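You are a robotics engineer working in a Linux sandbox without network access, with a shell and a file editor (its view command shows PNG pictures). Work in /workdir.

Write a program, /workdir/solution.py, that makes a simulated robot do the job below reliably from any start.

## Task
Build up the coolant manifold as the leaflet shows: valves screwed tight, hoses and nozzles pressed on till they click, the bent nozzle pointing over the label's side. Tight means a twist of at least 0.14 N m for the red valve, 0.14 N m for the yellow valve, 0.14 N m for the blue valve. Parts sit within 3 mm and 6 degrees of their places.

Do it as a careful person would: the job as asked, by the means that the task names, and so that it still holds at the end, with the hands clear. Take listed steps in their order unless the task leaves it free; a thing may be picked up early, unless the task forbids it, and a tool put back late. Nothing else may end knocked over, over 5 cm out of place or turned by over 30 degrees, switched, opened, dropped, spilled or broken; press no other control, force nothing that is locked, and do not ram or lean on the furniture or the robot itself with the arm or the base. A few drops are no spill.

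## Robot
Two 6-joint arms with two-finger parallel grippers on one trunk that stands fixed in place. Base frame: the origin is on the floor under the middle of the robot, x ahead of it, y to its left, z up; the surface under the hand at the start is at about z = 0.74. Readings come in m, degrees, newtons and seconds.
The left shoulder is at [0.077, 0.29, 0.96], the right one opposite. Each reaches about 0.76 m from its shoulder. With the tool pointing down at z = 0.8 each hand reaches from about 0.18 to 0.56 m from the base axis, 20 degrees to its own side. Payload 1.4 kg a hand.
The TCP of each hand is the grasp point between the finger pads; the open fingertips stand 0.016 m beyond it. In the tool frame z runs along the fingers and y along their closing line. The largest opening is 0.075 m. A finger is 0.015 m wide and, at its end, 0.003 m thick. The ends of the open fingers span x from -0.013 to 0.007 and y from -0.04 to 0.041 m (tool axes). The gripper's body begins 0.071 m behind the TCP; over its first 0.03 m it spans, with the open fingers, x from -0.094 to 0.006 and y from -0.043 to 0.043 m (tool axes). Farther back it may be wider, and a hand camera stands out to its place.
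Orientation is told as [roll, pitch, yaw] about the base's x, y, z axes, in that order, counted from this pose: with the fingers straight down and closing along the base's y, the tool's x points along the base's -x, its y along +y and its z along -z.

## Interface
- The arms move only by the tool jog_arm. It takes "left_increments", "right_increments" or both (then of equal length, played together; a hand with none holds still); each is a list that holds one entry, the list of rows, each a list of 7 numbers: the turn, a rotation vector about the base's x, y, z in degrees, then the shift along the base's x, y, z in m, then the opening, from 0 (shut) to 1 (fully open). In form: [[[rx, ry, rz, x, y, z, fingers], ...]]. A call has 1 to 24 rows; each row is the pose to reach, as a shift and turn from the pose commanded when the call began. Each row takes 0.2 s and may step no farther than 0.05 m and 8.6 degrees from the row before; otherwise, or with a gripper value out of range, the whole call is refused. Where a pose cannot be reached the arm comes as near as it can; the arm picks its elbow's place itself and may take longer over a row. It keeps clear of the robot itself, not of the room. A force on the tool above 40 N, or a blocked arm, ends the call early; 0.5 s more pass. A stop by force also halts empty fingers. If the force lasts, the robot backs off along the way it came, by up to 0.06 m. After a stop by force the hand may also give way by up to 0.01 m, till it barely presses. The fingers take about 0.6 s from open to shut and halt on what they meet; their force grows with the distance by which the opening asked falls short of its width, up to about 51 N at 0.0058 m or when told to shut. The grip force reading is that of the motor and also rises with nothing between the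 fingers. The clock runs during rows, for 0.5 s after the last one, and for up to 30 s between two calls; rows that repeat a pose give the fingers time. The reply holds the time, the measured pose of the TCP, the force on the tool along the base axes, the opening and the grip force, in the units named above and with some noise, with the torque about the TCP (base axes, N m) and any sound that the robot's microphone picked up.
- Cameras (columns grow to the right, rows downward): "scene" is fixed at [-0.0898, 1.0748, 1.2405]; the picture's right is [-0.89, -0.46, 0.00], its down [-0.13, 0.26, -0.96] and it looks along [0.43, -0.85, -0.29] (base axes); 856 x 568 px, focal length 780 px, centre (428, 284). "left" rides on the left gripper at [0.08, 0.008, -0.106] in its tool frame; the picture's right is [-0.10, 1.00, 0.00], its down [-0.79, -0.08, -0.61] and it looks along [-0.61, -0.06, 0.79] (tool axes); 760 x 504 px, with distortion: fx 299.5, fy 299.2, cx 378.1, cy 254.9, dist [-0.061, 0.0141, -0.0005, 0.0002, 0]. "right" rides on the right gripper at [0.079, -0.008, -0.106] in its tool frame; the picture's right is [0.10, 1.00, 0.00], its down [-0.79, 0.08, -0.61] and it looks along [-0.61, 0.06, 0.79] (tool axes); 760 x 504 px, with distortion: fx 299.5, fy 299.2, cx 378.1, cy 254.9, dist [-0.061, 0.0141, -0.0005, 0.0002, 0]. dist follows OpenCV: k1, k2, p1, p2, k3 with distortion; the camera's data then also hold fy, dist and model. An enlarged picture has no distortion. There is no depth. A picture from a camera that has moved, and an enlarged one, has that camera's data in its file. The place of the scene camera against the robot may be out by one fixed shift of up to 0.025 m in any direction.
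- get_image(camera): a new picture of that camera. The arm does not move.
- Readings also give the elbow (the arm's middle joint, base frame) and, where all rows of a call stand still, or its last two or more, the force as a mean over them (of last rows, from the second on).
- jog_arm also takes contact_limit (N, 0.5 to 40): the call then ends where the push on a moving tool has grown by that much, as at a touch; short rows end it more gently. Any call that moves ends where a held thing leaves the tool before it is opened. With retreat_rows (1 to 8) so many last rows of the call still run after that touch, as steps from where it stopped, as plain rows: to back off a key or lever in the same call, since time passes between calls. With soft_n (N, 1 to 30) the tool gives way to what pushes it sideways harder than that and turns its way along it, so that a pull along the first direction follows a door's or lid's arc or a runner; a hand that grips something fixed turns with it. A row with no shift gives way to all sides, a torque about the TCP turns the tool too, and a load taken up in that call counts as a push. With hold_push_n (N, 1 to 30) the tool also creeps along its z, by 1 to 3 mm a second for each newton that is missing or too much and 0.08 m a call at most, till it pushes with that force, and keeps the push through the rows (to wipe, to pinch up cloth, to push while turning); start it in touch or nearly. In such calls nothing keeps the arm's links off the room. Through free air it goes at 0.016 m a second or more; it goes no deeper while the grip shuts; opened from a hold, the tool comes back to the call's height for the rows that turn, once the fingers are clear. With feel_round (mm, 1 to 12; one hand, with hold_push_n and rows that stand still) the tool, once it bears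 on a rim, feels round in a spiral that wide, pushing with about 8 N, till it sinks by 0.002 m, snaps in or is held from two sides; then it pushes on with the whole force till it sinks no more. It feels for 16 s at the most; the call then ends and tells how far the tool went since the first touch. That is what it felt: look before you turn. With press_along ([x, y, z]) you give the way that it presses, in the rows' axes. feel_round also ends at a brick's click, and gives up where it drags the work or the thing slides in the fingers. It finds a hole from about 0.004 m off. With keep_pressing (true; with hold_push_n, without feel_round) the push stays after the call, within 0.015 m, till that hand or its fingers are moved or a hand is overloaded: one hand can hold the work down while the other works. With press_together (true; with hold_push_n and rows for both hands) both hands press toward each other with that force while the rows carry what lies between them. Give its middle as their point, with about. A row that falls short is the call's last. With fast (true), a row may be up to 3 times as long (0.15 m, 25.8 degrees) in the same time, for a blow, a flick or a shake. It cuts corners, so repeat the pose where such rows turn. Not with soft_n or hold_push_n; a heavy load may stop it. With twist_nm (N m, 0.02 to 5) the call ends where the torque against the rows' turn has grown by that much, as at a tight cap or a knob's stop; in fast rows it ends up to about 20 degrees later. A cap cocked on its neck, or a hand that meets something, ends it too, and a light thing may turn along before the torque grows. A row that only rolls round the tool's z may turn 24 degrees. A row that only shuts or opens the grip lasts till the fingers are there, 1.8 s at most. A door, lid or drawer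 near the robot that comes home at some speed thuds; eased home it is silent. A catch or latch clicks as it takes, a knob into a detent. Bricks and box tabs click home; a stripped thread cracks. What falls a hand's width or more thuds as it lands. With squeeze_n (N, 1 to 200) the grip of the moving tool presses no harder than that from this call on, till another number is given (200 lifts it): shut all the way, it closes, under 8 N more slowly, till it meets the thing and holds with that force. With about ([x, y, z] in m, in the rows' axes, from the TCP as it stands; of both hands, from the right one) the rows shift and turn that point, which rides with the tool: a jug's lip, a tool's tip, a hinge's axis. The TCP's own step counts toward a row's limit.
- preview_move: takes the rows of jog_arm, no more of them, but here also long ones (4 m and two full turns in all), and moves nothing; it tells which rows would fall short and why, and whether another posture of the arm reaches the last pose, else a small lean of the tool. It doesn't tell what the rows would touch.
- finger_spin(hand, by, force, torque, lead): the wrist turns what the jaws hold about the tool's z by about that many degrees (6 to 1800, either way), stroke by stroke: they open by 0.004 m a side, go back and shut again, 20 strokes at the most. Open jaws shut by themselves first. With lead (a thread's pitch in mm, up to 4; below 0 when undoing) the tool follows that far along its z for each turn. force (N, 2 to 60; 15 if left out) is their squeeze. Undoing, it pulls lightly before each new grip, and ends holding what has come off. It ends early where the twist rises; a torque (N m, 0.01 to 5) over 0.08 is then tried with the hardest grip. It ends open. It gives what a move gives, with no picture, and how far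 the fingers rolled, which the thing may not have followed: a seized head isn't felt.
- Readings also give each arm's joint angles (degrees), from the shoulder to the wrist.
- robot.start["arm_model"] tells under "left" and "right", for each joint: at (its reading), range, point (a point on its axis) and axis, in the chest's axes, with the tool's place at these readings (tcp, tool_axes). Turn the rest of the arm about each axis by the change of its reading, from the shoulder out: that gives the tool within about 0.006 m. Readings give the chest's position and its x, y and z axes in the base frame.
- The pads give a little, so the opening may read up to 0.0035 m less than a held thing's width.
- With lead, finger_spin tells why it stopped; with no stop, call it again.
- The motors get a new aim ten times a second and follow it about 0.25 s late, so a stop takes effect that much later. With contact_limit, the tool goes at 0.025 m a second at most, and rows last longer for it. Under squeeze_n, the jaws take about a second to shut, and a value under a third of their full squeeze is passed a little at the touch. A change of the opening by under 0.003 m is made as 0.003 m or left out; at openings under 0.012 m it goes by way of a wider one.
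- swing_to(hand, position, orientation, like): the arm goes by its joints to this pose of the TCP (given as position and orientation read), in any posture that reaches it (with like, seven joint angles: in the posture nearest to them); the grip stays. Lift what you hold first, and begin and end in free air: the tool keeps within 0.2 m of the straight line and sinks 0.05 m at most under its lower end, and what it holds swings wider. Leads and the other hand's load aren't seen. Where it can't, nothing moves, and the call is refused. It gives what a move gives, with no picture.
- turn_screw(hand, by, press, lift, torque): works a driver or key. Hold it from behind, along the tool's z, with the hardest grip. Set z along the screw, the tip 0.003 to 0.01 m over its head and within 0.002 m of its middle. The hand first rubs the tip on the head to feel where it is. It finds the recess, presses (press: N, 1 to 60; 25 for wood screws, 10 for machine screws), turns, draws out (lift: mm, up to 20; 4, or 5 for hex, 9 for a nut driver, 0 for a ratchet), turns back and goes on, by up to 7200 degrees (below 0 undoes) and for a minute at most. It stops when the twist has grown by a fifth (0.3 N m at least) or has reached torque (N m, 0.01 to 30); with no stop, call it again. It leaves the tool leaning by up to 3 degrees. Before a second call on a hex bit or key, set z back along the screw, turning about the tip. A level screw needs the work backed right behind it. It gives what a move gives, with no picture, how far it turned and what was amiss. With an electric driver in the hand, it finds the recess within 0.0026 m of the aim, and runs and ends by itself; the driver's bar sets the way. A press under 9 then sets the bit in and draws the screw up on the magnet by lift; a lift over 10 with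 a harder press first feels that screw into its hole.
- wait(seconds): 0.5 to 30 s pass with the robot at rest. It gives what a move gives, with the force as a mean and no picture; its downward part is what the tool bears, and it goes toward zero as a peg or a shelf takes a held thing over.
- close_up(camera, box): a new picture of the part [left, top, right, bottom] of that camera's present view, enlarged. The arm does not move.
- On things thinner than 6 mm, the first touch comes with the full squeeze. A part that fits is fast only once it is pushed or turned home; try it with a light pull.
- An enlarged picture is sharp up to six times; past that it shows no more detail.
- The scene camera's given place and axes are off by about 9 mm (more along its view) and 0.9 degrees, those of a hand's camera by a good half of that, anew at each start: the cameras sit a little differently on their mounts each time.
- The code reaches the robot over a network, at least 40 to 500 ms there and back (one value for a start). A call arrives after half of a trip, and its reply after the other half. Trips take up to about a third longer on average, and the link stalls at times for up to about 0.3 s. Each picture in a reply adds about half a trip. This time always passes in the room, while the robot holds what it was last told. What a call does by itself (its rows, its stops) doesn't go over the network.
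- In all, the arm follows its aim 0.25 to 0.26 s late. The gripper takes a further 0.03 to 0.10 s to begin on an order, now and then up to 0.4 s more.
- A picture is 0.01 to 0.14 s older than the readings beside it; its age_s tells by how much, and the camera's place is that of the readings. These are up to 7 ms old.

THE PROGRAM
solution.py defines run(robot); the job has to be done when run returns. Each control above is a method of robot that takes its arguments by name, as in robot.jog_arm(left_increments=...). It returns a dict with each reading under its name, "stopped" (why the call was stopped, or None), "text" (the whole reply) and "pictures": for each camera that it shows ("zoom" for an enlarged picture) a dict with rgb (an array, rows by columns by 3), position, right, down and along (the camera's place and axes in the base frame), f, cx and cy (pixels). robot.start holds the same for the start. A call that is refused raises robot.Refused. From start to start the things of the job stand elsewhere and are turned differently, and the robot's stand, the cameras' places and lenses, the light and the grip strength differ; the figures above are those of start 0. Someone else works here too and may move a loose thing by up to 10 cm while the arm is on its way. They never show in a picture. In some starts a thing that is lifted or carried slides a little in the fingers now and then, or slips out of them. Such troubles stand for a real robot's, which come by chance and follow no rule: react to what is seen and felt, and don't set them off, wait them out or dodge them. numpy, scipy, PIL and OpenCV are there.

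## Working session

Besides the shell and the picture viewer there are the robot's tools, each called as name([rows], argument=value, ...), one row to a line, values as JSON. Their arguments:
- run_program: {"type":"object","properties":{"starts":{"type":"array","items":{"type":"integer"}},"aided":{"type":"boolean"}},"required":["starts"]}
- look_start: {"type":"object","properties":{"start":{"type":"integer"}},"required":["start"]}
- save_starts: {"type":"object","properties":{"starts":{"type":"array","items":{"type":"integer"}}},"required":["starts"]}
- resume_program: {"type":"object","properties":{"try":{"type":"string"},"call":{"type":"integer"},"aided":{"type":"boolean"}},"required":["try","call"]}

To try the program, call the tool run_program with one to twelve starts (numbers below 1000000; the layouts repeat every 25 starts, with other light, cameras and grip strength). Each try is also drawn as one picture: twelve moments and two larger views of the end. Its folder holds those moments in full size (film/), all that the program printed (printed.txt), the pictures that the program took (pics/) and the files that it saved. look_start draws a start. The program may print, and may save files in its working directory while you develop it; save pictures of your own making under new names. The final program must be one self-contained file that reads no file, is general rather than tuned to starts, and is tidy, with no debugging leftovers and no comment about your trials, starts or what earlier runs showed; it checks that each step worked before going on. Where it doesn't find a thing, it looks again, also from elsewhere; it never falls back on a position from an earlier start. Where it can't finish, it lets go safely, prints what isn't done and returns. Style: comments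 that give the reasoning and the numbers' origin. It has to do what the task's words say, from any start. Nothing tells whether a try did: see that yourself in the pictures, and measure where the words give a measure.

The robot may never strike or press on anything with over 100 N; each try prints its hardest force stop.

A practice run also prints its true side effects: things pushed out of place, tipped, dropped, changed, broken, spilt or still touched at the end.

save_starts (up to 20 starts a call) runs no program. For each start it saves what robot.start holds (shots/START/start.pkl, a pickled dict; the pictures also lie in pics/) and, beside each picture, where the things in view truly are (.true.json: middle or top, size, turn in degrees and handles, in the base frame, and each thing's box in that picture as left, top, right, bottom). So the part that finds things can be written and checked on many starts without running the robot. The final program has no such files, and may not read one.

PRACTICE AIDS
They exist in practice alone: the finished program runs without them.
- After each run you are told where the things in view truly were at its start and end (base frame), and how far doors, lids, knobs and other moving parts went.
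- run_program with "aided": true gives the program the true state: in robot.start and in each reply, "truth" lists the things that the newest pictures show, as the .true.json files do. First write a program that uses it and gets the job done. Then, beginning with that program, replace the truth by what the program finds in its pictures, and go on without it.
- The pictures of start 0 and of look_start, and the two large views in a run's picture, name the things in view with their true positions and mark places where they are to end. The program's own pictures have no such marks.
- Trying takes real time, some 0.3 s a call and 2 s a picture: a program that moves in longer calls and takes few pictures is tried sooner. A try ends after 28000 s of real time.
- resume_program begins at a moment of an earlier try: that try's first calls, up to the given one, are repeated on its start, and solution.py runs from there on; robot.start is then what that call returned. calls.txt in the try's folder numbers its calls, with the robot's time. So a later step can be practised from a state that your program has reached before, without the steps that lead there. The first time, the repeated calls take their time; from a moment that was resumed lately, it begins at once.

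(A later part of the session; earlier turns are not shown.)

```bash
cd /workdir/dev; cat job.py; cat dbg.py y1.py b.sh
```

```text
from plan import *
#BEGIN
RING_POINTS = np.vstack([points for points, _ in RINGS])


class Trouble(Exception):
    """A step did not work; the job goes on from what is then seen and felt."""


class Eyes:
    """Moving the arms about the bench, and measuring with their cameras."""

    def __init__(self, robot):
        self.latest = dict(robot.start)
        self.arms = []
        self.arms += [Arm(robot, hand, self.latest, self.arms) for hand in SIDE]
        self.calibration = Calibration(self.arms)
        self.world = World(self.calibration)
        self.last_seen, self.lost = {}, set(KINDS)

    def route(self, arm, q):
        balls = [padded(hand_balls(gap)) for gap in {arm.gap, arm.gap if arm.load else arm.opening * 0.075}]
        return self.world.route(arm, q, np.vstack(balls + ([balls_of(arm.load, arm.hold)] if arm.load else [])))

    def park(self, arm):
        home = PARK * [SIDE[arm.hand], 1, 1, 1, 1, 1]
        if np.abs(arm.q - home).max() > 12:
            arm.follow(self.route(arm, home) if self.calibration.place is not None else [home])

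    def travel(self, arm, q, hold=2):
        """Go to these joint angles round all that is known to be in the way, with the other arm parked."""
        self.park(self.arms[arm is self.arms[0]])
        for _ in range(3):
            stopped = arm.follow(self.route(arm, q), hold=hold)['stopped']
            self.check_load(arm)
            if not stopped:
                if not arm.anchored:
                    arm.anchor(arm.command)
                    note('anchored', 1000 * arm.miss(arm.fk(q)))
                return
            note('travel stopped', stopped)
        raise Trouble('the arm was stopped on its way: %s' % stopped)

    def check_load(self, arm):
        if arm.load and arm.gap < 0.003:
            kind, arm.load = arm.load, None
            self.last_seen[kind] = arm.tool[:3, 3]
            self.lose(kind, 'is not in the fingers')

    def lose(self, kind, how):
        """The part has to be sought; till it is found, its old place still counts as taken."""
        self.lost.add(kind)
        raise Trouble('the %s %s' % (kind.name, how))

    def calibrate(self, arm):
        """Five enlarged pictures of the rings, from postures as unlike each other as can be."""
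        rng, n = np.random.default_rng(0), 4000
        R = (turned(UP, rng.uniform(-80, 80, n)) @ turned([1.0, 0, 0], rng.uniform(-35, 35, n))
             @ turned([0, -1.0, 0], rng.uniform(-10, 60, n)) @ DOWN)
        camera = self.world.manifold[:3, 3] + 0.035 * UP - (R @ unit([-0.25, 0, 1])) * rng.uniform(0.24, 0.34, (n, 1))
        T = pose(R, camera - R @ arm.mount[:3, 3])
        q, margin = arm.ik(T)
        q = q[(margin > 12) & (q[:, 2] > 45) & (T[:, 2, 3] > 0.93) & (camera[:, 2] > 0.92) & (T[:, 0, 3] > 0.27)]
        used = [sighting[0] for sighting in self.calibration.sightings[arm]] + [arm.q]
        for _ in range(5):
            used.append(q[np.linalg.norm(q[:, None] - np.array(used), axis=2).min(1).argmax()])
        for q in sorted(used[-5:], key=lambda q: q[5]):
            arm.follow([q], hold=3)
            view = arm.look(apply(self.world.manifold, RING_POINTS), 0.03 if len(self.calibration.sightings[arm]) < 3 else 0.015)
            rings = find_rings(view)
            if rings:
                self.calibration.add(view, *rings)

    def survey(self):
        """Each arm looks over its half of the bench and measures its own errors; then the parts and all else are mapped."""
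        views = []
        for arm in self.arms[::-1]:
            arm.anchor(PARK * [SIDE[arm.hand], 1, 1, 1, 1, 1])
        for arm in self.arms:
            self.park(self.arms[arm is self.arms[0]])
            own = []
            for T in viewpoints(arm):
                arm.follow([ik(arm.hand, T)[0]], hold=3)
                own.append(arm.look())
                rings = find_rings(own[-1])
                if rings:
                    self.calibration.add(own[-1], *rings)
            arm.tips = find_tips(own)
            if self.calibration.place is None:
                raise Trouble('the manifold was not found')
            self.calibrate(arm)
            views += own
        self.take_stock(views)

    def fixed_mask(self, view, pixels=2):
        return grown(silhouette(view, self.world.fixed_body(), inv(view.camera) @ self.world.manifold), pixels)

    def note_place(self, kind, T):
        """Enter where a part is: standing on its seat, or loose."""
        world, own = self.world, inv(self.world.manifold) @ T
        for places in (world.loose, world.placed):
            places.pop(kind, None)
        if np.linalg.norm(own[:3, 3] - resting(kind)[:3, 3]) < 0.009 and own[2, 2] > 0.9:
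            world.placed[kind] = resting(kind, turn_of(own))
        else:
            world.loose[kind] = T
        self.last_seen[kind] = apply(T, kind.middle)
        self.lost.discard(kind)

    def take_stock(self, views):
        for kind, seen in find_parts([(view, view.hidden | self.fixed_mask(view)) for view in views], KINDS).items():
            self.note_place(kind, seen.pose)
        for view in views:
            known = self.fixed_mask(view, 0)
            for kind, T in self.world.loose.items():
                known |= silhouette(view, kind.body, inv(view.camera) @ T)
            self.world.clutter.add(view, grown(known, 3) | grown(view.hidden, 3))

    def search(self, kind):
        """Look for a part that is not where it was, first near that place and then all over the bench."""
        spot, views = self.last_seen.setdefault(kind, self.world.manifold[:3, 3]), []
        alike = [other for other in KINDS if other.colour == kind.colour and other not in self.world.built]
        seats = {kind: [self.world.manifold @ resting(kind, turn) for turn in range(0, 1 if kind.round else 360, 30)]}
        for arm in sorted(self.arms, key=lambda arm: -SIDE[arm.hand] * spot[1]):
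            arm.opening = 1.0
            poses = [shifted(T, 0.03 * UP) for T in viewpoints(arm)]
            for T in sorted(poses, key=lambda T: -unit(apply(inv(T @ arm.mount), spot)) @ unit([0, -0.25, 1])):
                self.travel(arm, arm.ik(T)[0], hold=3)
                view = arm.look()
                views.append((view, view.hidden | self.fixed_mask(view)))
                show('search', view, [], views[-1][1])
                seen = find_parts(views, alike, seats).get(kind) if len(views) > 1 else None
                if seen and seen.good and all(np.linalg.norm(apply(T, other.middle) - seen.middle) > 0.018 or len(views) > 8
                                              for other, T in self.world.loose.items() if other not in self.lost):
                    note('found', kind.name, 1000 * seen.middle, 1000 * (seen.middle - spot), np.round([seen.cover, seen.edges, seen.support], 2))
                    self.note_place(kind, seen.pose)
                    return self.world.clutter.forget(apply(seen.pose, kind.points))
        raise Trouble('the %s is nowhere to be seen' % kind.name)

    def sight(self, arm, kind):
        """Measure a loose part in an enlarged picture of where it should be."""
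        T = self.world.loose[kind]
        view = arm.look(apply(T, kind.points), 0.018)
        hidden = view.hidden | self.fixed_mask(view)
        middle = apply(inv(view.camera) @ T, kind.middle)
        X = Patch(view, middle, hidden).slide(kind, T, 10)[1]
        seen = refine(kind, view, X, hidden, degrees=[4, 4, 10], metres=[0.005, 0.005, 0.0025], first=5)
        if min(seen.cover, seen.edges) < 0.7:
            note('doubt', np.round([seen.cover, seen.edges, seen.visible], 2))
            others = identify(view, view.project(middle), [kind], hidden) + [refine(kind, view, seen.X, hidden, degrees=12, first=5)]
            seen = max([seen] + others, key=lambda seen: seen.merit)
        show('sight', view, [(kind.body, seen.X)], hidden)
        note('sight', kind.name, seen.good, np.round([seen.cover, seen.edges, seen.visible], 2), np.round(1000 * (seen.middle - apply(T, kind.middle)), 1), 'tilt', round(np.degrees(np.arccos(seen.pose[2, 2]))), 'z', round(1000 * seen.middle[2], 1))
        if not seen.good:
            self.lose(kind, 'is not where it was')
        self.note_place(kind, seen.pose)

    def feel(self, arm, view, degrees=5, metres=0.003):
        """Measure how the part sits in the fingers, which hold its axis in the plane midway between them."""
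        kind, H = arm.load, arm.hold
        axis = unit(H[:3, 2] * [1, 0, 1])
        H = pose(Rotation.align_vectors([axis], [H[:3, 2]])[0].as_matrix() @ H[:3, :3], H[:3, 3] * [1, 0, 1])
        across = H[1, :3]
        free = np.eye(3) - np.outer(across, across)
        prior = np.zeros((6, 6))
        prior[:3, :3] = np.radians(degrees) ** 2 * np.outer(across, across) + np.radians(1.0) ** 2 * free
        prior[2, 2] = np.radians(0.01 if kind.round else 6) ** 2
        prior[3:, 3:] = metres ** 2 * free + 0.0007 ** 2 * np.outer(across, across)
        hidden = silhouette(view, gripper(view.gap, 0.5), inv(arm.mount))
        best = None
        for swing, slide in ((0, 0), (-12, 0), (12, 0), (0, -0.006), (0, 0.006), (-25, 0), (25, 0)):
            X = inv(arm.mount) @ pose(rot([0, swing, 0])) @ H @ pose(p=slide * UP)
            tried = fit([(view, hidden)], kind.body, X, prior, reaches(view, X, 4, 3))
            best = tried if best is None or tried[2] > best[2] + 0.05 else best
            if best[2] > 0.8:
                break
        X, covariance, share = best
        show('held', view, [(kind.body, X)], hidden)
        note('held', kind.name, round(share, 2), np.round(1000 * departure(H, arm.mount @ X), 1), 'gap', arm.gap)
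        if share < 0.45:
            raise Trouble('the %s sits oddly in the fingers' % kind.name)
        arm.hold = arm.mount @ X

    def locate(self, view, M, kind, hidden):
        """The manifold's pose as this picture shows it round the part's seat, starting from M."""
        centre = seat_of(kind)
        X = inv(view.camera) @ M @ centre
        body = placed([piece for piece in self.world.fixed_body() if piece[1]], inv(centre))
        start = Patch(view, X[:3, 3], hidden).match(body, X, 6)[1]
        tries = [fit([(view, hidden)], body, first, spread(0.8, 0.003), reaches(view, X, 3), X) for first in (X, start)]
        X1, covariance, share = max(tries, key=lambda tried: tried[2])
        show('seat', view, [(body, X1)], hidden)
        note('  seat', round(share, 2), np.round(1000 * departure(X, X1), 1), np.round(1000 * np.sqrt(np.diag(covariance))[3:], 1))
        return view.camera @ X1 @ inv(centre) if share > 0.4 else M

    def aim(self, arm, M):
        """One enlarged picture of the held part and of what it goes onto, so that the arm's errors cancel between them."""
        kind = arm.load
        target = apply(M @ seat_of(kind), lathe([(-25, 16), (10, 16)], 8))
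        view = arm.look(np.vstack([target, apply(arm.tool @ arm.hold, kind.points)]), 0.008)
        self.feel(arm, view, 3, 0.002)
        return self.locate(view, M, kind, grown(view.hidden | silhouette(view, kind.body, inv(arm.mount) @ arm.hold), 3))

    def gauge(self, arm, kind, M):
        """Measure a part that stands on its seat, not yet fast; returns the manifold's pose as this arm sees it."""
        guess = self.world.placed[kind]
        view = arm.look(np.vstack([apply(M @ guess, kind.points), apply(M @ guess, lathe([(-20, 16)], 8))]), 0.008)
        whole = placed([piece for piece in self.world.fixed_body() if piece[1]], inv(guess)) + kind.body
        X = inv(view.camera) @ M @ guess
        X = Patch(view, X[:3, 3], view.hidden).match(whole, X, 6)[1]
        M = self.locate(view, view.camera @ X @ inv(guess), kind, grown(view.hidden | silhouette(view, kind.body, X), 5))
        X = inv(view.camera) @ M @ guess
        prior = spread([3, 3, 0.01 if kind.round else 12], [0.0015, 0.0015, 0.003])
        starts = [pose(p=dz * UP) for dz in (0, -0.002, 0.002)] if kind.round else about_z([0, -20, 20])
        X, _, share = max((fit([(view, view.hidden)], kind.body, X @ start, prior, reaches(view, X, 3)) for start in starts), key=lambda tried: tried[2])
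        cover = Patch(view, X[:3, 3], view.hidden).judge(kind.body, X)[1]
        show('gauge', view, [(kind.body, X)], view.hidden)
        if share < 0.4 or cover < 0.3:
            note('gauge failed', share, cover)
            self.lose(kind, 'no longer stands on its seat')
        # Distances along the line of sight are the least sure, so the part is moved along it onto the seat's axis.
        T, eye = inv(M) @ view.camera @ X, apply(inv(M), view.camera[:3, 3])
        sight, off = apply(T, kind.middle) - eye, T[:3, 3] - seat_of(kind)[:3, 3]
        T = self.world.placed[kind] = shifted(T, -sight * (off[:2] @ sight[:2]) / (sight[:2] @ sight[:2] + 0.02 ** 2))
        note('gauge', np.round([share, cover], 2), np.round(1000 * off, 1), np.round(1000 * (T[:3, 3] - seat_of(kind)[:3, 3]), 1), 'tilt', round(np.degrees(np.arccos(min(1, T[2, 2]))), 1), 'turn', round(turn_of(T), 1))
        return M


def reaches(view, X, *first):
    """How far (pixels) to seek edges in each round of a fit: these millimetres first, then ever less."""
    return [max(3, round(mm * view.f[0] / X[2, 3] / 1000)) for mm in (*first, 2, 1.2, 0.7, 0.4, 0)]


def turn_of(T):
    return np.degrees(np.arctan2(T[1, 0], T[0, 0]))


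def viewpoints(arm):
    side = SIDE[arm.hand]
    return [tool_pose(np.multiply(p, [1, side, 1]), heading * side, lean) for p, heading, lean in SURVEY]
#BEGIN
import os, sys, io, traceback
np.set_printoptions(precision=2, suppress=True, linewidth=200)
OUT = open('out.txt', 'w'); STATE = dict(n=0, t=0.0, pics=0)
def note(*a):
    print('[%d %.0fs]' % (STATE['n'], STATE['t']), *a, file=OUT); OUT.flush()
def show(tag, view, items, hidden=None):
    img = view.rgb.astype('u1').copy()
    if hidden is not None:
        img[cv2.morphologyEx(hidden, cv2.MORPH_GRADIENT, np.ones((2, 2), 'u1')) > 0] = (255, 255, 255)
    for body, X in items: overlay(view, body, X, hidden, img)
    cv2.putText(img, '%d %s' % (STATE['n'], tag), (8, 24), 0, 0.8, (255, 255, 0), 2)
    cv2.imwrite('v%03d_%s.jpg' % (STATE['n'], tag), img[..., ::-1])
    pickle.dump(dict(hand=view.arm.hand, gap=view.gap, way=view.way, read=view.read, jpg=cv2.imencode('.jpg', view.rgb.astype('u1'), [cv2.IMWRITE_JPEG_QUALITY, 97])[1], f=view.f, centre=view.centre, dist=view.dist,
                     items=[X for _, X in items], errors=view.arm.errors), open('d%03d_%s.pkl' % (STATE['n'], tag), 'wb'))
class Rec:
    def __init__(s, robot): s.robot, s.start, s.Refused = robot, robot.start, robot.Refused; s.log = open('replies.txt', 'w')
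    def __getattr__(s, name):
        f = getattr(s.robot, name)
        def g(**k):
            r = f(**k)
            if name != 'preview_move': STATE['n'] += 1
            STATE['t'] = r.get('time', STATE['t'])
            print('###', STATE['n'], name, {a: b for a, b in k.items() if 'increments' not in a}, '\n', r.get('text'), file=s.log); s.log.flush()
            return r
        return g
class P(pickle.Pickler):
    def persistent_id(s, o):
        if isinstance(o, Kind): return ('kind', KINDS.index(o))
        if isinstance(o, np.ndarray) and o.ndim == 3 and o.shape == (320, 560, 4) and os.path.exists('votes.npy') and STATE.get('votes') == float(o.sum()): return ('votes', os.path.abspath('votes.npy'))
        if isinstance(o, Rec): return ('robot', 0)
        if isinstance(o, np.ndarray) and o.ndim == 3 and o.size > 300000 and o.shape[2] != 4: return ('none', 0)
def checkpoint(job, name, **extra):
    import gzip
    if not os.path.exists('votes.npy'): np.save('votes.npy', job.world.clutter.votes); STATE['votes'] = float(job.world.clutter.votes.sum())
    d, job.world.clutter.distances = job.world.clutter.distances, None
    with gzip.open('ck_%s.pkl' % name, 'wb', 1) as f:
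        P(f).dump(dict(state=dict(STATE), job=job.__dict__, **extra))
    job.world.clutter.distances = d
def restore(cls, robot, path):
    class U(pickle.Unpickler):
        def persistent_load(s, i): return KINDS[i[1]] if i[0] == 'kind' else robot if i[0] == 'robot' else np.load(os.path.dirname(path) + '/votes.npy') if i[0] == 'votes' else None
        def find_class(s, m, n): return globals()[n] if n in globals() and not m.startswith(('numpy', 'builtins')) else super().find_class(m, n)
    import gzip
    d = U(gzip.open(path, 'rb')).load(); STATE.update(d.pop('state'))
    job = cls.__new__(cls); job.__dict__.update(d.pop('job'))
    job.world.clutter.distances = None; job.world.clutter.grid = Clutter().grid
    return job, d
import types
_m = types.ModuleType('devsol'); sys.modules['devsol'] = _m
for _n, _c in list(globals().items()):
    if isinstance(_c, type) and _c.__module__ == __name__: _c.__module__ = 'devsol'; setattr(_m, _n, _c)
def run(robot):
    try: go(Rec(robot))
    except Exception: note(traceback.format_exc())
def go(robot):
    J=Job(robot); J.survey(); checkpoint(J,'%03d'%STATE['n'])
    try: J.build()
    finally:
        for a in J.arms: J.park(a)
#!/bin/bash
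python3 /workdir/dev/mk.py kin vis shapes core calib parts world plan job hands dbg "$@" && python3 -m py_compile /workdir/solution.py && echo built
```

```bash
cd /workdir/dev; cat shapes.py world.py
```

```text
from vis import *
#BEGIN
COLOURS = ('red', 'yellow', 'blue')
PORT_SPACING, RING_RADIUS, BLOCK_TOP, RING_TOP = 75.0, 15.8, 28.0, 39.7
PORTS = {colour: np.array([0, k * PORT_SPACING, RING_TOP]) / 1000 for colour, k in zip(COLOURS, (1, 0, -1))}
RINGS = [(lathe([(BLOCK_TOP, RING_RADIUS), (RING_TOP - 1, RING_RADIUS), (RING_TOP, RING_RADIUS - 1)])
          + port * [1, 1, 0], colour) for colour, port in PORTS.items()]


def ball(top):
    return lathe([(top - 12, 5), (top - 9.5, 6.5), (top - 7, 7), (top - 5, 7), (top - 2.5, 6.2), (top - 1, 5.27), (top, 3.9)])


def valve(colour):
    return [(lathe([(0, 4.9), (2.5, 4.9)]), 'brass'), (lathe([(2.5, 5.7), (9, 5.7)]), None),
            (lathe([(9, 13), (10, 13.9), (22, 13.9), (23, 13)]), 'brass'),
            (lathe([(23, 11), (47, 11), (49, 9)]), colour), (lathe([(31.3, 12.4), (38.5, 12.4)]), colour),
            (ball(61), colour)]


def hose(links):
    body = [(lathe([(0, 10.2), (0.7, 11), (12, 11), (16.3, 6.4)]), 'grey')]
    body += [(lathe([(z, 10.4), (z + 1, 11), (z + 7.8, 11), (z + 15.8, 6.7)]), 'grey') for z in 16 * np.arange(1, links + 1)]
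    return body + [(ball(27.5 + 16 * links), 'grey')]


def nozzle(colour):
    body = [lathe([(0, 10.3), (0.7, 11), (12.1, 11)]), lathe([(12.1, 10.55), (15, 10.55), (21, 6.9)])]
    if colour == 'red':
        body += [lathe([(21, 6.9), (45, 2.9)])]
    elif colour == 'yellow':
        body += [np.vstack([block([-3, 3], [-5, 5], [20]), block([-3, 3], [-16, 16], [40]), block([-2.5, 2.5], [-15.6, 15.6], [43])])]
    else:
        body += [lathe([(21, 6.9), (35.4, 6.9), (38, 3.8)]),
                 apply(pose(rot([0, -90, 0]), [0, 0, 0.0295]), lathe([(3, 5.57), (21.7, 3.33)]))]
    return [(points, colour) for points in body]


def finger(side, gap, grow=0.0):
    """One finger in the tool frame: a triangular plate, flat inside, thickening toward its root."""
    inner = gap * 500 - grow
    return np.vstack([block([x0 - grow, 6 + grow], [side * inner, side * (inner + thick + 2 * grow)], [z])
                      for x0, thick, z in ((-6, 3, 16 + grow), (-94, 30, -71))])


def gripper(gap, grow=0.0):
    return [(finger(side, gap, grow), None) for side in (-1, 1)] + [(block([-94, 8], [-50, 50], [-100, -66]), None)]
from parts import *
#BEGIN
def solid(x, y, z, radius=0.0):
    """A box (ranges in mm) whose sides are grown by radius; with no extent in x and y it is a cylinder."""
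    low, high = np.array([x, y, z], float).T / 1000
    return pose(p=(low + high) / 2), (high - low) / 2, radius / 1000


def cylinder(z0, z1, radius, y=0.0):
    return solid((0, 0), (y, y), (z0, z1), radius)


def solids_of(kind, T):
    length = kind.length * 1000
    own = {'valve': [cylinder(9, 23, 13.9), cylinder(23, 49, 12.2), cylinder(0, 61, 7)],
           'hose': [cylinder(0, length - 16, 11), cylinder(0, length, 7)],
           'nozzle': [cylinder(0, 17, 11), cylinder(0, length, 6.5)]}[kind.family]
    if not kind.round:
        own.append(solid((0, 0), (-13, 13), (27, 43), 3) if kind.colour == 'yellow' else solid((-18, 0), (0, 0), (25, 34), 4))
    return [(T @ frame, half, radius) for frame, half, radius in own]


MANIFOLD_SOLIDS = ([solid((-19.5, 19.5), (-105, 105), (-20, BLOCK_TOP)), solid((-23.5, 23.5), (-129, 129), (-20, 3)),
                    solid((-15, 15), (-123, 123), (-20, 6)), solid((-8, 8), (-113, -105), (-20, 22))]
                   + [cylinder(0, RING_TOP, RING_RADIUS, port[1] * 1000) for port in PORTS.values()])
STAND = solid((-300, 165), (-500, 500), (0, 900))


def distance_to(solids, P):
    nearest = np.full(P.shape[:-1], 1.0)
    for frame, half, radius in solids:
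        d = np.abs((P - frame[:3, 3]) @ frame[:3, :3]) - half
        across = np.hypot(np.maximum(d[..., 0], 0), np.maximum(d[..., 1], 0)) + np.minimum(np.maximum(d[..., 0], d[..., 1]), 0) - radius
        nearest = np.minimum(nearest, np.hypot(np.maximum(across, 0), np.maximum(d[..., 2], 0)) + np.minimum(np.maximum(across, d[..., 2]), 0))
    return nearest


def hand_balls(gap):
    """The hand as balls (x, y, z, radius) in the tool frame; the fingers' balls are points on their faces."""
    balls = []
    for back in (0, 7, 15, 24, 35, 50, 70, 87):
        edge, thick = np.interp(back, [0, 35, 70], [-11, -42, -94]), 3.5 + 0.2 * back + 0.0015 * back ** 2
        for x in np.linspace(6, edge, 3 + back // 15):
            balls += [(x, side * (gap * 500 + out), 16 - back, 0) for side in (-1, 1) for out in (0, thick)]
    balls += [(x, y, -86, 18) for x in (-80, -44, -8) for y in (-30, 0, 30)]
    balls += [(-44, 0, -125, 42), (-44, 0, -175, 50), (-44, 0, -235, 42), (20, 0, -122, 13), (50, 0, -118, 13), (85, 0, -112, 21)]
    return np.array(balls) / 1000


class Clutter:
    """A height map of all that stands on the bench and is neither the manifold nor a part."""
    CELL, CORNER, SHAPE = 0.0025, np.array([0.15, -0.7]), (320, 560)
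    LEVELS = np.r_[0.016, 0.024, np.arange(0.035, 0.3, 0.03)]

    def __init__(self):
        self.grid = self.CORNER + self.CELL * np.stack(np.indices(self.SHAPE), -1)
        self.votes = np.zeros(self.SHAPE + (4,), np.float32)
        self.distances = None

    def add(self, view, known, weight=1.0):
        """A cell is taken where the picture shows no bench both at its foot and 10 mm over it."""
        C = view.camera
        bench = np.maximum(view.map('bench'), known)
        level = np.median(view.smooth[::4, ::4, 1][view.map('bench')[::4, ::4] > 0.5].tolist() or [120])
        paper = view.map('wood') < 0.5
        paper = (paper & (view.smooth.min(2) > 1.15 * level)).astype(np.float32)
        free, usable = 0, 1
        for height in (0.001, 0.011):
            P = apply(inv(C), np.concatenate([self.grid, np.full(self.SHAPE + (1,), TABLE + height)], -1))
            uv = view.project(P)
            inside = view.inside(uv, 2) & (P[..., 2] > 0.55 * np.linalg.norm(P, axis=-1))
            free = np.maximum(free, inside * (sample(view.map('bench'), uv) > 0.5))
            usable = usable * inside * (sample(known, uv) == 0)
        usable = np.maximum(usable, free)
        steep = weight * usable * ((C[2, 3] - TABLE) / np.linalg.norm(P, axis=-1)) ** 4
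        taken = 1 - free
        self.votes += np.stack([2 * free, taken, taken * sample(view.map('wood'), uv), taken * sample(paper, uv)], -1) * steep[..., None]
        self.distances = None

    def forget(self, points):
        """Clear the cells under a part that was taken for clutter before it was found."""
        mask = np.zeros(self.SHAPE, np.uint8)
        draw(mask, ((points[:, :2] - self.CORNER) / self.CELL)[:, ::-1])
        self.votes[(grown(mask, 4) > 0) & (self.votes[..., 2] < 0.5 * self.votes[..., 1])] = 0
        self.distances = None

    def heights(self):
        free, taken, wood, paper = np.moveaxis(self.votes, -1, 0)
        solid_ = cv2.morphologyEx((taken > free).astype(np.uint8), cv2.MORPH_OPEN, np.ones((3, 3), np.uint8))
        share = lambda votes: cv2.blur(votes * solid_, (9, 9)) / (cv2.blur(taken * solid_, (9, 9)) + 1e-9)
        heights = np.where(share(wood) > 0.3, 0.016, 0.035) * solid_
        heights[cv2.distanceTransform(solid_, cv2.DIST_L2, 5) * self.CELL > 0.022] += 0.008
        sheet = cv2.morphologyEx((solid_ * share(paper) > 0.3).astype(np.uint8), cv2.MORPH_OPEN, np.ones((9, 9), np.uint8))
        sheet[self.grid[..., 0] < 0.5] = 0
        behind = np.maximum.accumulate(grown(sheet, 4) & grown(solid_, 0), 0)
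        return np.maximum(heights, np.minimum(1.4 * self.CELL * behind.cumsum(0), 0.29))

    def distance(self, P):
        if self.distances is None:
            heights = self.heights()
            self.distances = np.stack([cv2.distanceTransform((heights <= below).astype(np.uint8), cv2.DIST_L2, 5)
                                       for below in np.r_[0, self.LEVELS[:-1] + 1e-4]], -1) * self.CELL - self.CELL
        i, j = np.moveaxis(np.clip(np.round((P[..., :2] - self.CORNER) / self.CELL), 0, np.array(self.SHAPE) - 1).astype(int), -1, 0)
        across, over = np.minimum(self.distances[i, j], 1), (P[..., 2:] - TABLE - self.LEVELS).astype(np.float32)
        return np.where((across > 0) & (over > 0), np.hypot(across, over), np.maximum(across, over)).min(-1)


class World:
    def __init__(self, calibration):
        self.calibration, self.clutter = calibration, Clutter()
        self.loose, self.placed, self.built = {}, {}, {}

    @property
    def manifold(self):
        return self.calibration.manifold

    def supposing(self, loose=(), built=()):
        """The same world with some parts put elsewhere or fitted."""
        other = copy.copy(self)
        other.built = {**self.built, **dict(built)}
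        other.loose = {kind: T for kind, T in {**self.loose, **dict(loose)}.items() if kind not in other.built}
        return other

    def fixed_body(self):
        return MANIFOLD + [piece for kind, T in self.built.items() for piece in placed(kind.body, T)]

    def solids(self, without=()):
        M = self.manifold
        things = [(kind, M @ T) for kind, T in {**self.built, **self.placed}.items()] + list(self.loose.items())
        return ([STAND] + [(M @ frame, half, radius) for frame, half, radius in MANIFOLD_SOLIDS]
                + [piece for kind, T in things if kind not in without for piece in solids_of(kind, T)])

    def distance(self, P, without=()):
        """From points to the nearest thing on the bench, or 0.06 where nothing is nearer than that."""
        nearest = np.minimum(self.clutter.distance(P), 0.11)
        flat, out = P.reshape(-1, 3), nearest.reshape(-1)
        for piece in self.solids(without):
            reach = np.abs(piece[0][:3, :3]) @ (piece[1] + [piece[2], piece[2], 0]) + 0.08
            near = np.nonzero((np.abs(flat - piece[0][:3, 3]) < reach).all(1))[0]
            out[near] = np.minimum(out[near], distance_to([piece], flat[near]))
        return nearest

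    def clearance(self, T, balls, without=(), floor=True):
        P = apply(T, balls[:, :3])
        nearest = self.distance(P, without)
        return ((np.minimum(nearest, P[..., 2] - TABLE) if floor else nearest) - balls[:, 3]).min(-1)

    def route(self, arm, goal, balls, without=()):
        """Joint waypoints to the goal that keep 30 mm from everything, except as they leave and arrive."""
        start, lift = arm.q, np.array([0, -1.0, 0, 0, 0, 0])
        high = np.array([0, -10, 95, 20, 0, 0])
        routes = [[goal]] + [[(start + goal) / 2 + angle * lift, goal] for angle in (8, 16, 26)]
        routes += [[start + a * lift, goal + b * lift, goal] for a, b in ((8, 8), (4, 18), (18, 4), (18, 18), (30, 30), (45, 45))]
        for keep in ([1, 0, 0, 0, 1, 1], [1, 0, 0, 1, 1, 1], [1, 0.5, 0.5, 0.5, 1, 1]):
            routes.append([high + keep * (start - high), high + keep * (goal - high), goal])
        best = None
        for route in routes:
            T = arm.fk(subdivide(arm.hand, [start] + route, 0.015, 6))
            room = self.clearance(T, balls, without)
            gone = np.r_[0, np.cumsum(np.linalg.norm(np.diff(T[:, :3, 3], axis=0), axis=1))]
            needed = np.minimum(0.03, np.minimum(0.7 * room[0] + 0.15 * gone, 0.7 * room[-1] + 0.15 * (gone[-1] - gone)))
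            spare = (room - needed)[1:-1].min(initial=1.0)
            if best is None or spare > best[0]:
                best = spare, route
            if spare >= 0:
                break
        return best[1]
```

```bash
cd /workdir/dev; cat plan.py kin.py
```

```text
from world import *
#BEGIN
THREAD, SOCKET, PITCH = 0.009, 0.0122, 0.0015
COLUMNS = [list(column) for column in zip(VALVES, HOSES, NOZZLES)]
PAD = -0.003
TIP_CORNERS = np.array([[x, side, 0.016] for x in (-0.011, 0.006) for side in (-1, 1)])
HOLDS = {'valve': (40, 17), 'hose': (20.5, 36.5, 8, 52.5, 68.5), 'nozzle': (8.5,)}


def column_of(kind):
    return next(column for column in COLUMNS if kind in column)


def seat_of(kind):
    """Where the part belongs, in the manifold's frame."""
    column = column_of(kind)
    below = column[:column.index(kind)]
    return pose(p=PORTS[column[0].colour] + (sum(part.length - SOCKET for part in below) - THREAD) * UP)


def resting(kind, turn=0.0):
    """Where the part stands before it is fast: a valve 5 mm higher, on its thread; a socket 1 mm."""
    return shifted(seat_of(kind) @ about_z(turn), (0.005 if kind.family == 'valve' else 0.001) * UP)


def grid(*ranges):
    return [axis.ravel().astype(float) for axis in np.meshgrid(*ranges, indexing='ij')]


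def turned(axis, degrees):
    return rot(np.multiply.outer(degrees, axis))


def about_z(degrees):
    return pose(turned(UP, degrees))


def grasp(heading, lean, height, depth=0.005, across=PAD):
    """The tool's pose in a part's frame when the axis, at this height, lies this deep between the pads."""
    R = turned(UP, heading) @ turned([0, -1.0, 0], lean) @ DOWN
    return pose(R, np.multiply.outer(height, UP) - R @ [across, 0, depth])


def balls_of(kind, H):
    """A part at H in the tool frame, as balls along its axis."""
    z = np.linspace(0.009, kind.length - 0.007, 6)
    radius = np.interp(z / kind.length, [0, 0.6, 1], [0.014 if kind.family == 'valve' else 0.011, 0.012, 0.008 if kind.round else 0.018])
    return np.c_[apply(H, np.outer(z, UP)), radius]


def padded(balls, extra=0.006):
    """The body of the hand and the camera get a wider berth than the fingers, whose place is better known."""
    return balls + np.outer(ramp(-balls[:, 2], 0.0, 0.09) * extra, [0, 0, 0, 1])


def lowest_corner(tool, gap):
    """The height of the fingertips' lowest corner, with the pads this far apart (the tips are 3.3 mm thick)."""
    half = np.broadcast_to(gap / 2 + 0.0033, tool.shape[:-2])
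    corners = TIP_CORNERS * np.stack([np.ones_like(half), half, np.ones_like(half)], -1)[..., None, :]
    return tool[..., 2, 3] + np.einsum('...ij,...j->...i', corners, tool[..., 2, :3]).min(-1)


def way_in(tool):
    """The way to come in between the fingers: as near to the vertical as the plane midway between them allows."""
    closing = tool[..., :3, 1]
    return unit(UP - closing * closing[..., 2:])


def way_out(tool):
    """The way to take open fingers off a standing part: upward and back along themselves."""
    return unit(UP - tool[..., :3, 2])


def pinches(kind, G):
    """Whether a finger would meet the fan's blade or the bent nozzle's spout before it meets the socket."""
    if kind.round:
        return np.zeros(len(G), bool)
    points = ([[x, s * y, z] for x in (-3, 3) for s in (-1, 1) for y, z in ((11.5, 32), (13.5, 36), (16, 40), (15.6, 43))]
              if kind.colour == 'yellow' else [[-x, y, z] for x in (12, 17, 21.7) for y in (-4, 4) for z in (26, 33)])
    P = apply(inv(G), np.array(points) / 1000) * 1000
    covered = (P[..., 2] < 17) & (P[..., 0] < 7) & (P[..., 0] > -12 - (16 - P[..., 2]) * 83 / 87)
    return (covered & (np.abs(P[..., 1]) > 10.7)).any(1)


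class Choice:
    """A grasp G (the tool in the part's frame) by an arm; the fingers come in at gap and stop at width."""

    def __init__(self, cost, arm, G, gap, width):
        self.cost, self.arm, self.G, self.gap, self.width = cost, arm, G, gap, width


def cheapest(choices):
    return min((choice for choice in choices if choice), key=lambda choice: choice.cost, default=None)


class Grasps:
    """Ways to take a part at pose T. The fingers close across its axis or, on a short lying part, end to end."""

    def __init__(self, kind, T):
        self.kind, self.T = kind, T
        down = -T[2, :3]
        foot = apply(T, kind.points)[:, 2].min()
        self.floor = TABLE if foot > TABLE + 0.005 else 0.3 * TABLE + 0.7 * foot
        heights = [h / 1000 for h in HOLDS[kind.family] if h < kind.length * 1000 - 15]
        below = np.degrees(np.arctan2(down[1], down[0]))
        if abs(down[2]) < 0.7:
            tilt, flip, lean, height = grid(np.arange(-42, 43, 6), (0, 1), np.arange(45, 156, 5), heights)
            heading, lean = below + tilt + 180 * flip, lean * (1 - 2 * flip)
        else:
            heading, lean, height = grid(np.arange(0, 360, 10), np.arange(-20, 71, 5), heights)
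        G = grasp(heading, lean, height, 0.004)
        width = np.where((kind.family == 'valve') & (height < 0.024), 0.0278, 0.022)
        if abs(down[2]) < 0.7 and kind.length < 0.065:
            roll, skew, slope, flip = grid(np.arange(-50, 51, 5), (-10, 0, 10), (-10, 0, 10), (-90, 90))
            R = turned(UP, below + roll) @ rot([0, -90, 0]) @ DOWN @ turned(UP, flip + skew) @ turned([1.0, 0, 0], slope)
            G = np.concatenate([G, pose(R, kind.middle - R @ [0.0, 0, 0.004])])
            width, lean, height = (np.r_[old, np.full(len(R), new)] for old, new in ((width, kind.length), (lean, np.nan), (height, kind.length / 2)))
        # Back off along the fingers till their tips, once shut, just clear the bench.
        tool = T @ G
        back = np.maximum(0, (self.floor + 0.0008 - lowest_corner(tool, width)) / np.maximum(-tool[:, 2, 2], 0.05))
        G[:, :3, 3] -= G[:, :3, 2] * back[:, None]
        sine, cosine = np.abs(np.sin(np.radians(lean))), np.abs(np.cos(np.radians(lean)))
        overlap = np.where(np.isnan(lean), 0.014 - back, (0.012 - back) * sine + 0.008 * cosine)
        keep = (overlap > 0.001) & (tool[:, 2, 2] < -0.3) & (np.isnan(lean) | ~pinches(kind, G))
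        self.G, self.lean, self.height, self.width = G[keep], lean[keep], height[keep], width[keep]
        slant = np.degrees(np.arcsin(np.abs(tool[keep, 2, 1]))) * (abs(down[2]) < 0.7)
        self.cost = 0.008 * slant ** 2 + 8 * ramp(overlap[keep], 0.007, 0.001) ** 2 + 8 * np.isnan(self.lean)

    def best(self, world, arm, extra=0.0, without=()):
        """The cheapest of these grasps for this arm, or None. Cost: each term is some 10 where it gets risky."""
        tool = self.T @ self.G
        margin = np.minimum(arm.ik(tool)[1], arm.ik(shifted(tool, 0.045 * UP))[1])
        cost = np.where(margin > 1.5, self.cost + extra + 12 * ramp(margin, 14, 1.5) ** 2, np.inf)
        order, best = np.argsort(cost)[:np.isfinite(cost).sum()], None
        for batch in np.array_split(order, 1 + len(order) // 60):
            if not len(batch) or best and cost[batch[0]] > best.cost:
                break
            for width, (play, penalty) in itertools.product(set(self.width[batch]), ((0.014, 0.0), (0.008, 4.0))):
                pick, gap = batch[self.width[batch] == width], min(0.075, width + play)
                balls, way = padded(hand_balls(gap)), way_in(tool[pick])
                sunk = np.maximum(0, self.floor - lowest_corner(tool[pick], gap))
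                at = shifted(tool[pick], way * (sunk / way[:, 2])[:, None])
                room = np.minimum(*(world.clearance(P, balls, [self.kind, *without], floor=False) for P in (at, shifted(at, 0.02 * way))))
                low = (apply(at, balls[:, :3])[..., 2] - balls[:, 3] - self.floor).min(-1)
                total = np.where((room > 0) & (low > -0.002), cost[pick] + penalty + 15 * ramp(room, 0.007, 0.0) ** 2, np.inf)
                if np.isfinite(total.min()):
                    best = cheapest([best, Choice(total.min(), arm, self.G[pick[total.argmin()]], gap, width)])
        return best


def fitting(world, arm, kind, G):
    """For parts held by the grasps G: the cost of this arm's best way to put them on their seat, and their turn then."""
    seat = world.manifold @ seat_of(kind)
    turns = np.arange(0, 360, 10.0)
    tool = (seat @ about_z(turns))[None] @ G[:, None]
    q, margin = arm.ik(np.stack([tool, shifted(tool, 0.04 * UP)]))
    margin = margin.min(0)
    cost = np.where(margin > 3, 12 * ramp(margin, 18, 3) ** 2 + 0.05 * np.abs(q[0, ..., 4]) + 0.02 * np.abs(q[0, ..., 5]), np.inf)
    if not kind.round:
        cost += 0.02 * np.abs(off_turn(kind, turns))
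    ok = np.isfinite(cost)
    room = world.clearance(tool[ok], padded(hand_balls(0.036)), column_of(kind))
    cost[ok] += np.where(room > 0.002, 15 * ramp(room, 0.015, 0.002) ** 2, np.inf)
    return cost.min(1), turns[cost.argmin(1)]


def off_turn(kind, turn):
    """How far a nozzle is turned from where it should point; the fan looks the same after half a turn."""
    period = 180 if kind.colour == 'yellow' else 360
    return (turn + period / 2) % period - period / 2


LEANS = np.arange(15, 86, 5.0)


def lean_costs(world, arm, kind, height):
    """The cost of fitting, for each of LEANS. Small leans press best; beyond 85 degrees the camera meets the bench."""
    return fitting(world, arm, kind, grasp(0 * LEANS, LEANS, height + 0 * LEANS))[0] + 0.15 * np.abs(LEANS - 45)


def unlike(tool, near):
    return 0.0 if near is None else 0.15 * np.linalg.norm(rotvec(tool[:, :3, :3] @ near[:3, :3].T), axis=1)


def plan_any(world, arms, kind, near=None):
    """The safest way to take the part at all."""
    grasps = Grasps(kind, world.loose[kind])
    extra = 60 * np.abs(grasps.height - 0.45 * kind.length) + unlike(grasps.T @ grasps.G, near)
    return cheapest(grasps.best(world, arm, extra) for arm in arms)


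def plan_direct(world, arms, kind, near=None):
    """The best way to take the part so that the same hand can fit it, with its camera on the socket's side."""
    grasps, choices = Grasps(kind, world.loose[kind]), []
    for arm in arms:
        extra = np.full(len(grasps.G), np.inf)
        for height in set(grasps.height[grasps.lean > 0]):
            if kind.family != 'valve' or height > 0.024:
                costs = lean_costs(world, arm, kind, height) + 150 * abs(height - HOLDS[kind.family][0] / 1000)
                for lean, cost in zip(LEANS, costs):
                    extra[(grasps.lean == lean) & (grasps.height == height)] = cost
        choices.append(grasps.best(world, arm, extra + grasps.cost + unlike(grasps.T @ grasps.G, near)))
    return cheapest(choices)


def plan_laying(world, arms, arm, kind, H):
    """Where to lay a part that this arm holds at H, so that it can then be taken for fitting: its pose, or None."""
    x, y, heading = grid(np.arange(0.27, 0.44, 0.03), np.arange(-0.32, 0.33, 0.04), np.arange(0, 360, 15))
    lying = pose(turned(UP, heading) @ rot([0, kind.tilt, 0]), np.c_[x, y, np.full_like(x, TABLE + 0.011)]) @ pose(p=-kind.middle)
    height, later = HOLDS[kind.family][0] / 1000, np.full(len(x), 60.0)
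    for other in arms:
        for lean, cost in zip(LEANS, lean_costs(world, other, kind, height)):
            if lean > kind.tilt - 42 and np.isfinite(cost):
                tool = lying @ grasp(0, lean, height)
                margin = np.minimum(other.ik(tool)[1], other.ik(shifted(tool, 0.045 * UP))[1])
                later = np.minimum(later, cost + 40 * ramp(margin, 25, 0) ** 2)
    room = world.distance(apply(lying, np.outer(np.linspace(0, kind.length, 4), UP)), [kind]).min(1)
    ports = np.linalg.norm(lying[:, None, :2, 3] - apply(world.manifold, list(PORTS.values()))[:, :2], axis=2).min(1)
    later += np.where(room > 0.025, 15 * ramp(room, 0.07, 0.025) + 8 * ramp(ports, 0.18, 0.1), np.inf)
    later += 10 * np.linalg.norm(lying[:, :2, 3] - arm.tool[:2, 3], axis=1)
    # Of the rolls about its axis, those that leave the fingers level and upright; a nozzle rocks back from 30 degrees.
    rolls = np.arange(0, 360, 15.0)
    rests = np.array(kind.rolls if kind.colour == 'blue' else (0, 180))
    rock = 0 * rolls if kind.round else np.abs((rolls[:, None] - rests + 180) % 360 - 180).min(1)
    T = lying[:, None] @ about_z(rolls)
    tool = T @ inv(H)
    drop = np.maximum(TABLE - apply(T[0], kind.points)[..., 2].min(1), TABLE - lowest_corner(tool[0], arm.gap + 0.008))
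    fall = apply(T[0], kind.points)[..., 2].min(1) + drop - TABLE
    T, tool = shifted(T, np.outer(drop, UP)), shifted(tool, np.outer(drop, UP))
    margin = np.minimum(arm.ik(tool)[1], arm.ik(shifted(tool, 0.045 * UP))[1])
    cost = later[:, None] + 0.01 * rock ** 2 + 1500 * fall + 20 * (1 + tool[..., 2, 2]) + 12 * ramp(margin, 14, 3) ** 2
    cost[(margin < 3) | (tool[..., 2, 2] > -0.5)] = np.inf
    order = np.argsort(cost, axis=None)[:min(600, np.isfinite(cost).sum())]
    T, tool, cost = T.reshape(-1, 4, 4)[order], tool.reshape(-1, 4, 4)[order], cost.ravel()[order]
    clear = world.clearance(tool, padded(hand_balls(min(0.075, arm.gap + 0.02))), [kind], floor=False) > 0.008
    for candidate in T[clear][:40:4]:
        if plan_direct(world.supposing(loose={kind: candidate}), arms, kind):
            return candidate
    return T[clear][0] if clear.any() else None


def sweeps(world, arm, kind, height, gap):
    """The unbroken ranges of heading through which this arm can turn about a standing part: (lean, headings, joints)."""
    leans, headings = np.arange(5, 61, 5.0), np.arange(-180, 181, 5.0)
    lean, heading = grid(leans, headings)
    tool = world.manifold @ seat_of(kind) @ grasp(heading, lean, height + 0 * lean)
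    q, margin = arm.ik(tool)
    ok = (margin > 7) & (np.abs(q[:, 4]) < 60)
    ok[ok] = world.clearance(tool[ok], padded(hand_balls(gap)), column_of(kind)) > 0.004
    for lean, row, joints in zip(leans, ok.reshape(len(leans), -1), q.reshape(len(leans), -1, 6)):
        for first, end in np.flatnonzero(np.diff(np.r_[0, row, 0])).reshape(-1, 2):
            yield lean, headings[first:end], joints[first:end]


VALVE_HOLD, VALVE_GAP, TOP_GAP, WIDE_GAP, TIGHT = 0.040, 0.042, 0.040, 0.052, 0.2


def plan_screwing(world, arms, kind, near):
    """The arm, lean and end headings of the longest stroke; the arm that is there already gets 25 degrees' credit."""
    plans = [(headings[-1] - headings[0] - 0.8 * lean + 25 * (arm is near), arm, lean, headings[-1], headings[0])
             for arm in arms for lean, headings, _ in sweeps(world, arm, kind, VALVE_HOLD, VALVE_GAP) if len(headings) > 6]
    return max(plans, key=lambda plan: plan[0])[1:] if plans else None


def plan_pressing(world, arms, kind, turn, near):
    """A grasp from above on a part that stands at this turn, from which it can be turned right (or nearer to that) and
    pressed hard: the arm, lean, heading, and the least and the greatest heading that it may be turned to."""
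    height, plans = top_hold(kind), []
    needed = 0.0 if kind.round else -off_turn(kind, turn)
    for arm in arms:
        for lean, headings, q in sweeps(world, arm, kind, height, TOP_GAP):
            ends = np.clip(headings + needed, headings[0], headings[-1])
            per_newton, give = yielding(q, np.zeros((len(q), 3)))
            tool = arm.fk(q)
            way = np.minimum(*(world.clearance(shifted(tool, far * way_out(tool)), padded(hand_balls(gap)), column_of(kind))
                               for far, gap in ((0.025, TOP_GAP), (0.055, WIDE_GAP))))
            way = 20 * ramp(way, 0.01, -0.005) ** 2 + 20 * ramp(arm.ik(shifted(tool, 0.055 * way_out(tool)))[1], 5, -5)
            pressed = q + 26 * per_newton
            room = np.minimum(pressed - LIMITS[:, 0], LIMITS[:, 1] - pressed).min(1)
            cost = way + np.interp(ends, headings, way + 2 * give + 10 * ramp(room, 4, -8) + 0.05 * np.abs(q[:, 4]) + 0.01 * np.abs(q[:, 5]))
            cost += 0.3 * np.abs(ends - headings - needed) + 15 * (np.abs(ends - headings - needed) > 0.5) + 6 * (arm is not near)
            cost += 0.02 * np.abs(q - arm.q).max(1) + 4 * ramp(np.minimum(ends - headings[0], headings[-1] - ends), 15, 0)
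            for error in (-8, 8):
                cost[pinches(kind, grasp(headings - turn + error, lean + 0 * headings, height + 0 * headings, 0.007))] = np.inf
            plans.append((cost.min(), arm, lean, headings[cost.argmin()], headings[0], headings[-1]))
    best = min(plans, key=lambda plan: plan[0], default=[np.inf])
    return best[1:] if np.isfinite(best[0]) else None


def top_hold(kind):
    return 0.010 if kind.family == 'nozzle' else 0.0365
import numpy as np, cv2, pickle, time, itertools, copy
from scipy.spatial.transform import Rotation

UP = np.array([0.0, 0.0, 1.0])
TABLE = 0.74
SIDE = {'left': 1.0, 'right': -1.0}
DOWN = np.diag([-1.0, 1.0, -1.0])

def unit(v):
    v = np.asarray(v, float)
    return v / np.linalg.norm(v, axis=-1, keepdims=True)

def rot(vector_deg):
    return Rotation.from_rotvec(vector_deg, degrees=True).as_matrix()

def rotvec(R):
    return Rotation.from_matrix(R).as_rotvec(degrees=True)

def pose(R=None, p=None):
    R = np.eye(3) if R is None else np.asarray(R)
    p = np.zeros(3) if p is None else np.asarray(p)
    T = np.zeros(np.broadcast_shapes(R.shape[:-2], p.shape[:-1]) + (4, 4))
    T[..., :3, :3], T[..., :3, 3], T[..., 3, 3] = R, p, 1.0
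    return T

inv = np.linalg.inv

def apply(T, P):
    return np.asarray(P) @ np.swapaxes(T[..., :3, :3], -1, -2) + (T[..., None, :3, 3] if T.ndim > 2 else T[:3, 3])

def shifted(T, d):
    T = T.copy(); T[..., :3, 3] += d
    return T

UPPER, FORE, FORE_BEND, WRIST = 0.264, 0.2522, 13.76, 0.074
WRIST_IN_TOOL = np.array([-0.044, 0.0, -0.1663])
LIMITS = np.array([[-148, 148], [-88, 118], [13.76, 175], [-88, 81], [-88, 88], [-118, 118]], float)

def fk(hand, q):
    q = np.asarray(q, float)
    a = np.radians(q)
    zero = np.zeros(q.shape[:-1])
    er = np.stack([np.cos(a[..., 0]), np.sin(a[..., 0]), zero], -1)
    et = np.cross(UP, er)
    def ray(t): return np.sin(t)[..., None] * er + np.cos(t)[..., None] * UP
    pitch = a[..., 1] + a[..., 2] + a[..., 3]
    shoulder = np.array([0.06, 0.3 * SIDE[hand], 0.96]) + 0.02 * er
    elbow = shoulder + UPPER * ray(a[..., 1])
    wrist = elbow + FORE * ray(a[..., 1] + a[..., 2] - np.radians(FORE_BEND))
    R = np.stack([ray(pitch + np.pi / 2), et, ray(pitch)], -1)
    R = R @ Rotation.from_euler('XZ', a[..., 4:6].reshape(-1, 2)).as_matrix().reshape(R.shape)
    return pose(R, wrist + WRIST * ray(pitch) - R @ WRIST_IN_TOOL), elbow, wrist

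def ik(hand, T):
    R = T[..., :3, :3]
    w = T[..., :3, 3] + R @ WRIST_IN_TOOL - [0.06, 0.3 * SIDE[hand], 0.96]
    q1 = np.arctan2(w[..., 1], w[..., 0])
    er = np.stack([np.cos(q1), np.sin(q1), 0 * q1], -1)
    z = R[..., :, 2]
    q5 = np.arcsin(np.clip(-(z * np.cross(UP, er)).sum(-1), -1, 1))
    pitch = np.arctan2((z * er).sum(-1), z[..., 2]) % (2 * np.pi)
    n5 = np.cos(pitch)[..., None] * er - np.sin(pitch)[..., None] * UP
    q6 = np.arctan2(-(R[..., :, 1] * n5).sum(-1), (R[..., :, 0] * n5).sum(-1))
    r = np.hypot(w[..., 0], w[..., 1]) - 0.02 - WRIST * np.sin(pitch)
    h = w[..., 2] - WRIST * np.cos(pitch)
    span = np.hypot(r, h)
    bend = np.arccos(np.clip((span ** 2 - UPPER ** 2 - FORE ** 2) / (2 * UPPER * FORE), -1, 1))
    q2 = np.arctan2(r, h) - np.arctan2(FORE * np.sin(bend), UPPER + FORE * np.cos(bend))
    q3 = bend + np.radians(FORE_BEND)
    q = np.degrees(np.stack([q1, q2, q3, pitch - q2 - q3, q5, q6], -1))
    room = np.minimum(q - LIMITS[:, 0], LIMITS[:, 1] - q)
    room[..., 2] = np.minimum(LIMITS[2, 1] - q[..., 2], (UPPER + FORE - span) * 500)
    return q, room.min(-1)

def read_pose(reply, hand):
    R = Rotation.from_euler('xyz', reply[hand + '_orientation'], degrees=True).as_matrix() @ DOWN
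    return pose(R, reply[hand + '_position'])

def read_joints(reply, hand):
    a = np.array(reply[hand + '_joint angles'], float)
    s = -SIDE[hand]
    return np.array([s * a[0], a[1], a[3], a[4], s * (a[5] - 90), s * a[6]])

def tool_pose(p, heading=0.0, lean=0.0, side=0.0):
    return pose(rot([0, 0, heading]) @ rot([side, 0, 0]) @ rot([0, -lean, 0]) @ DOWN, p)
```

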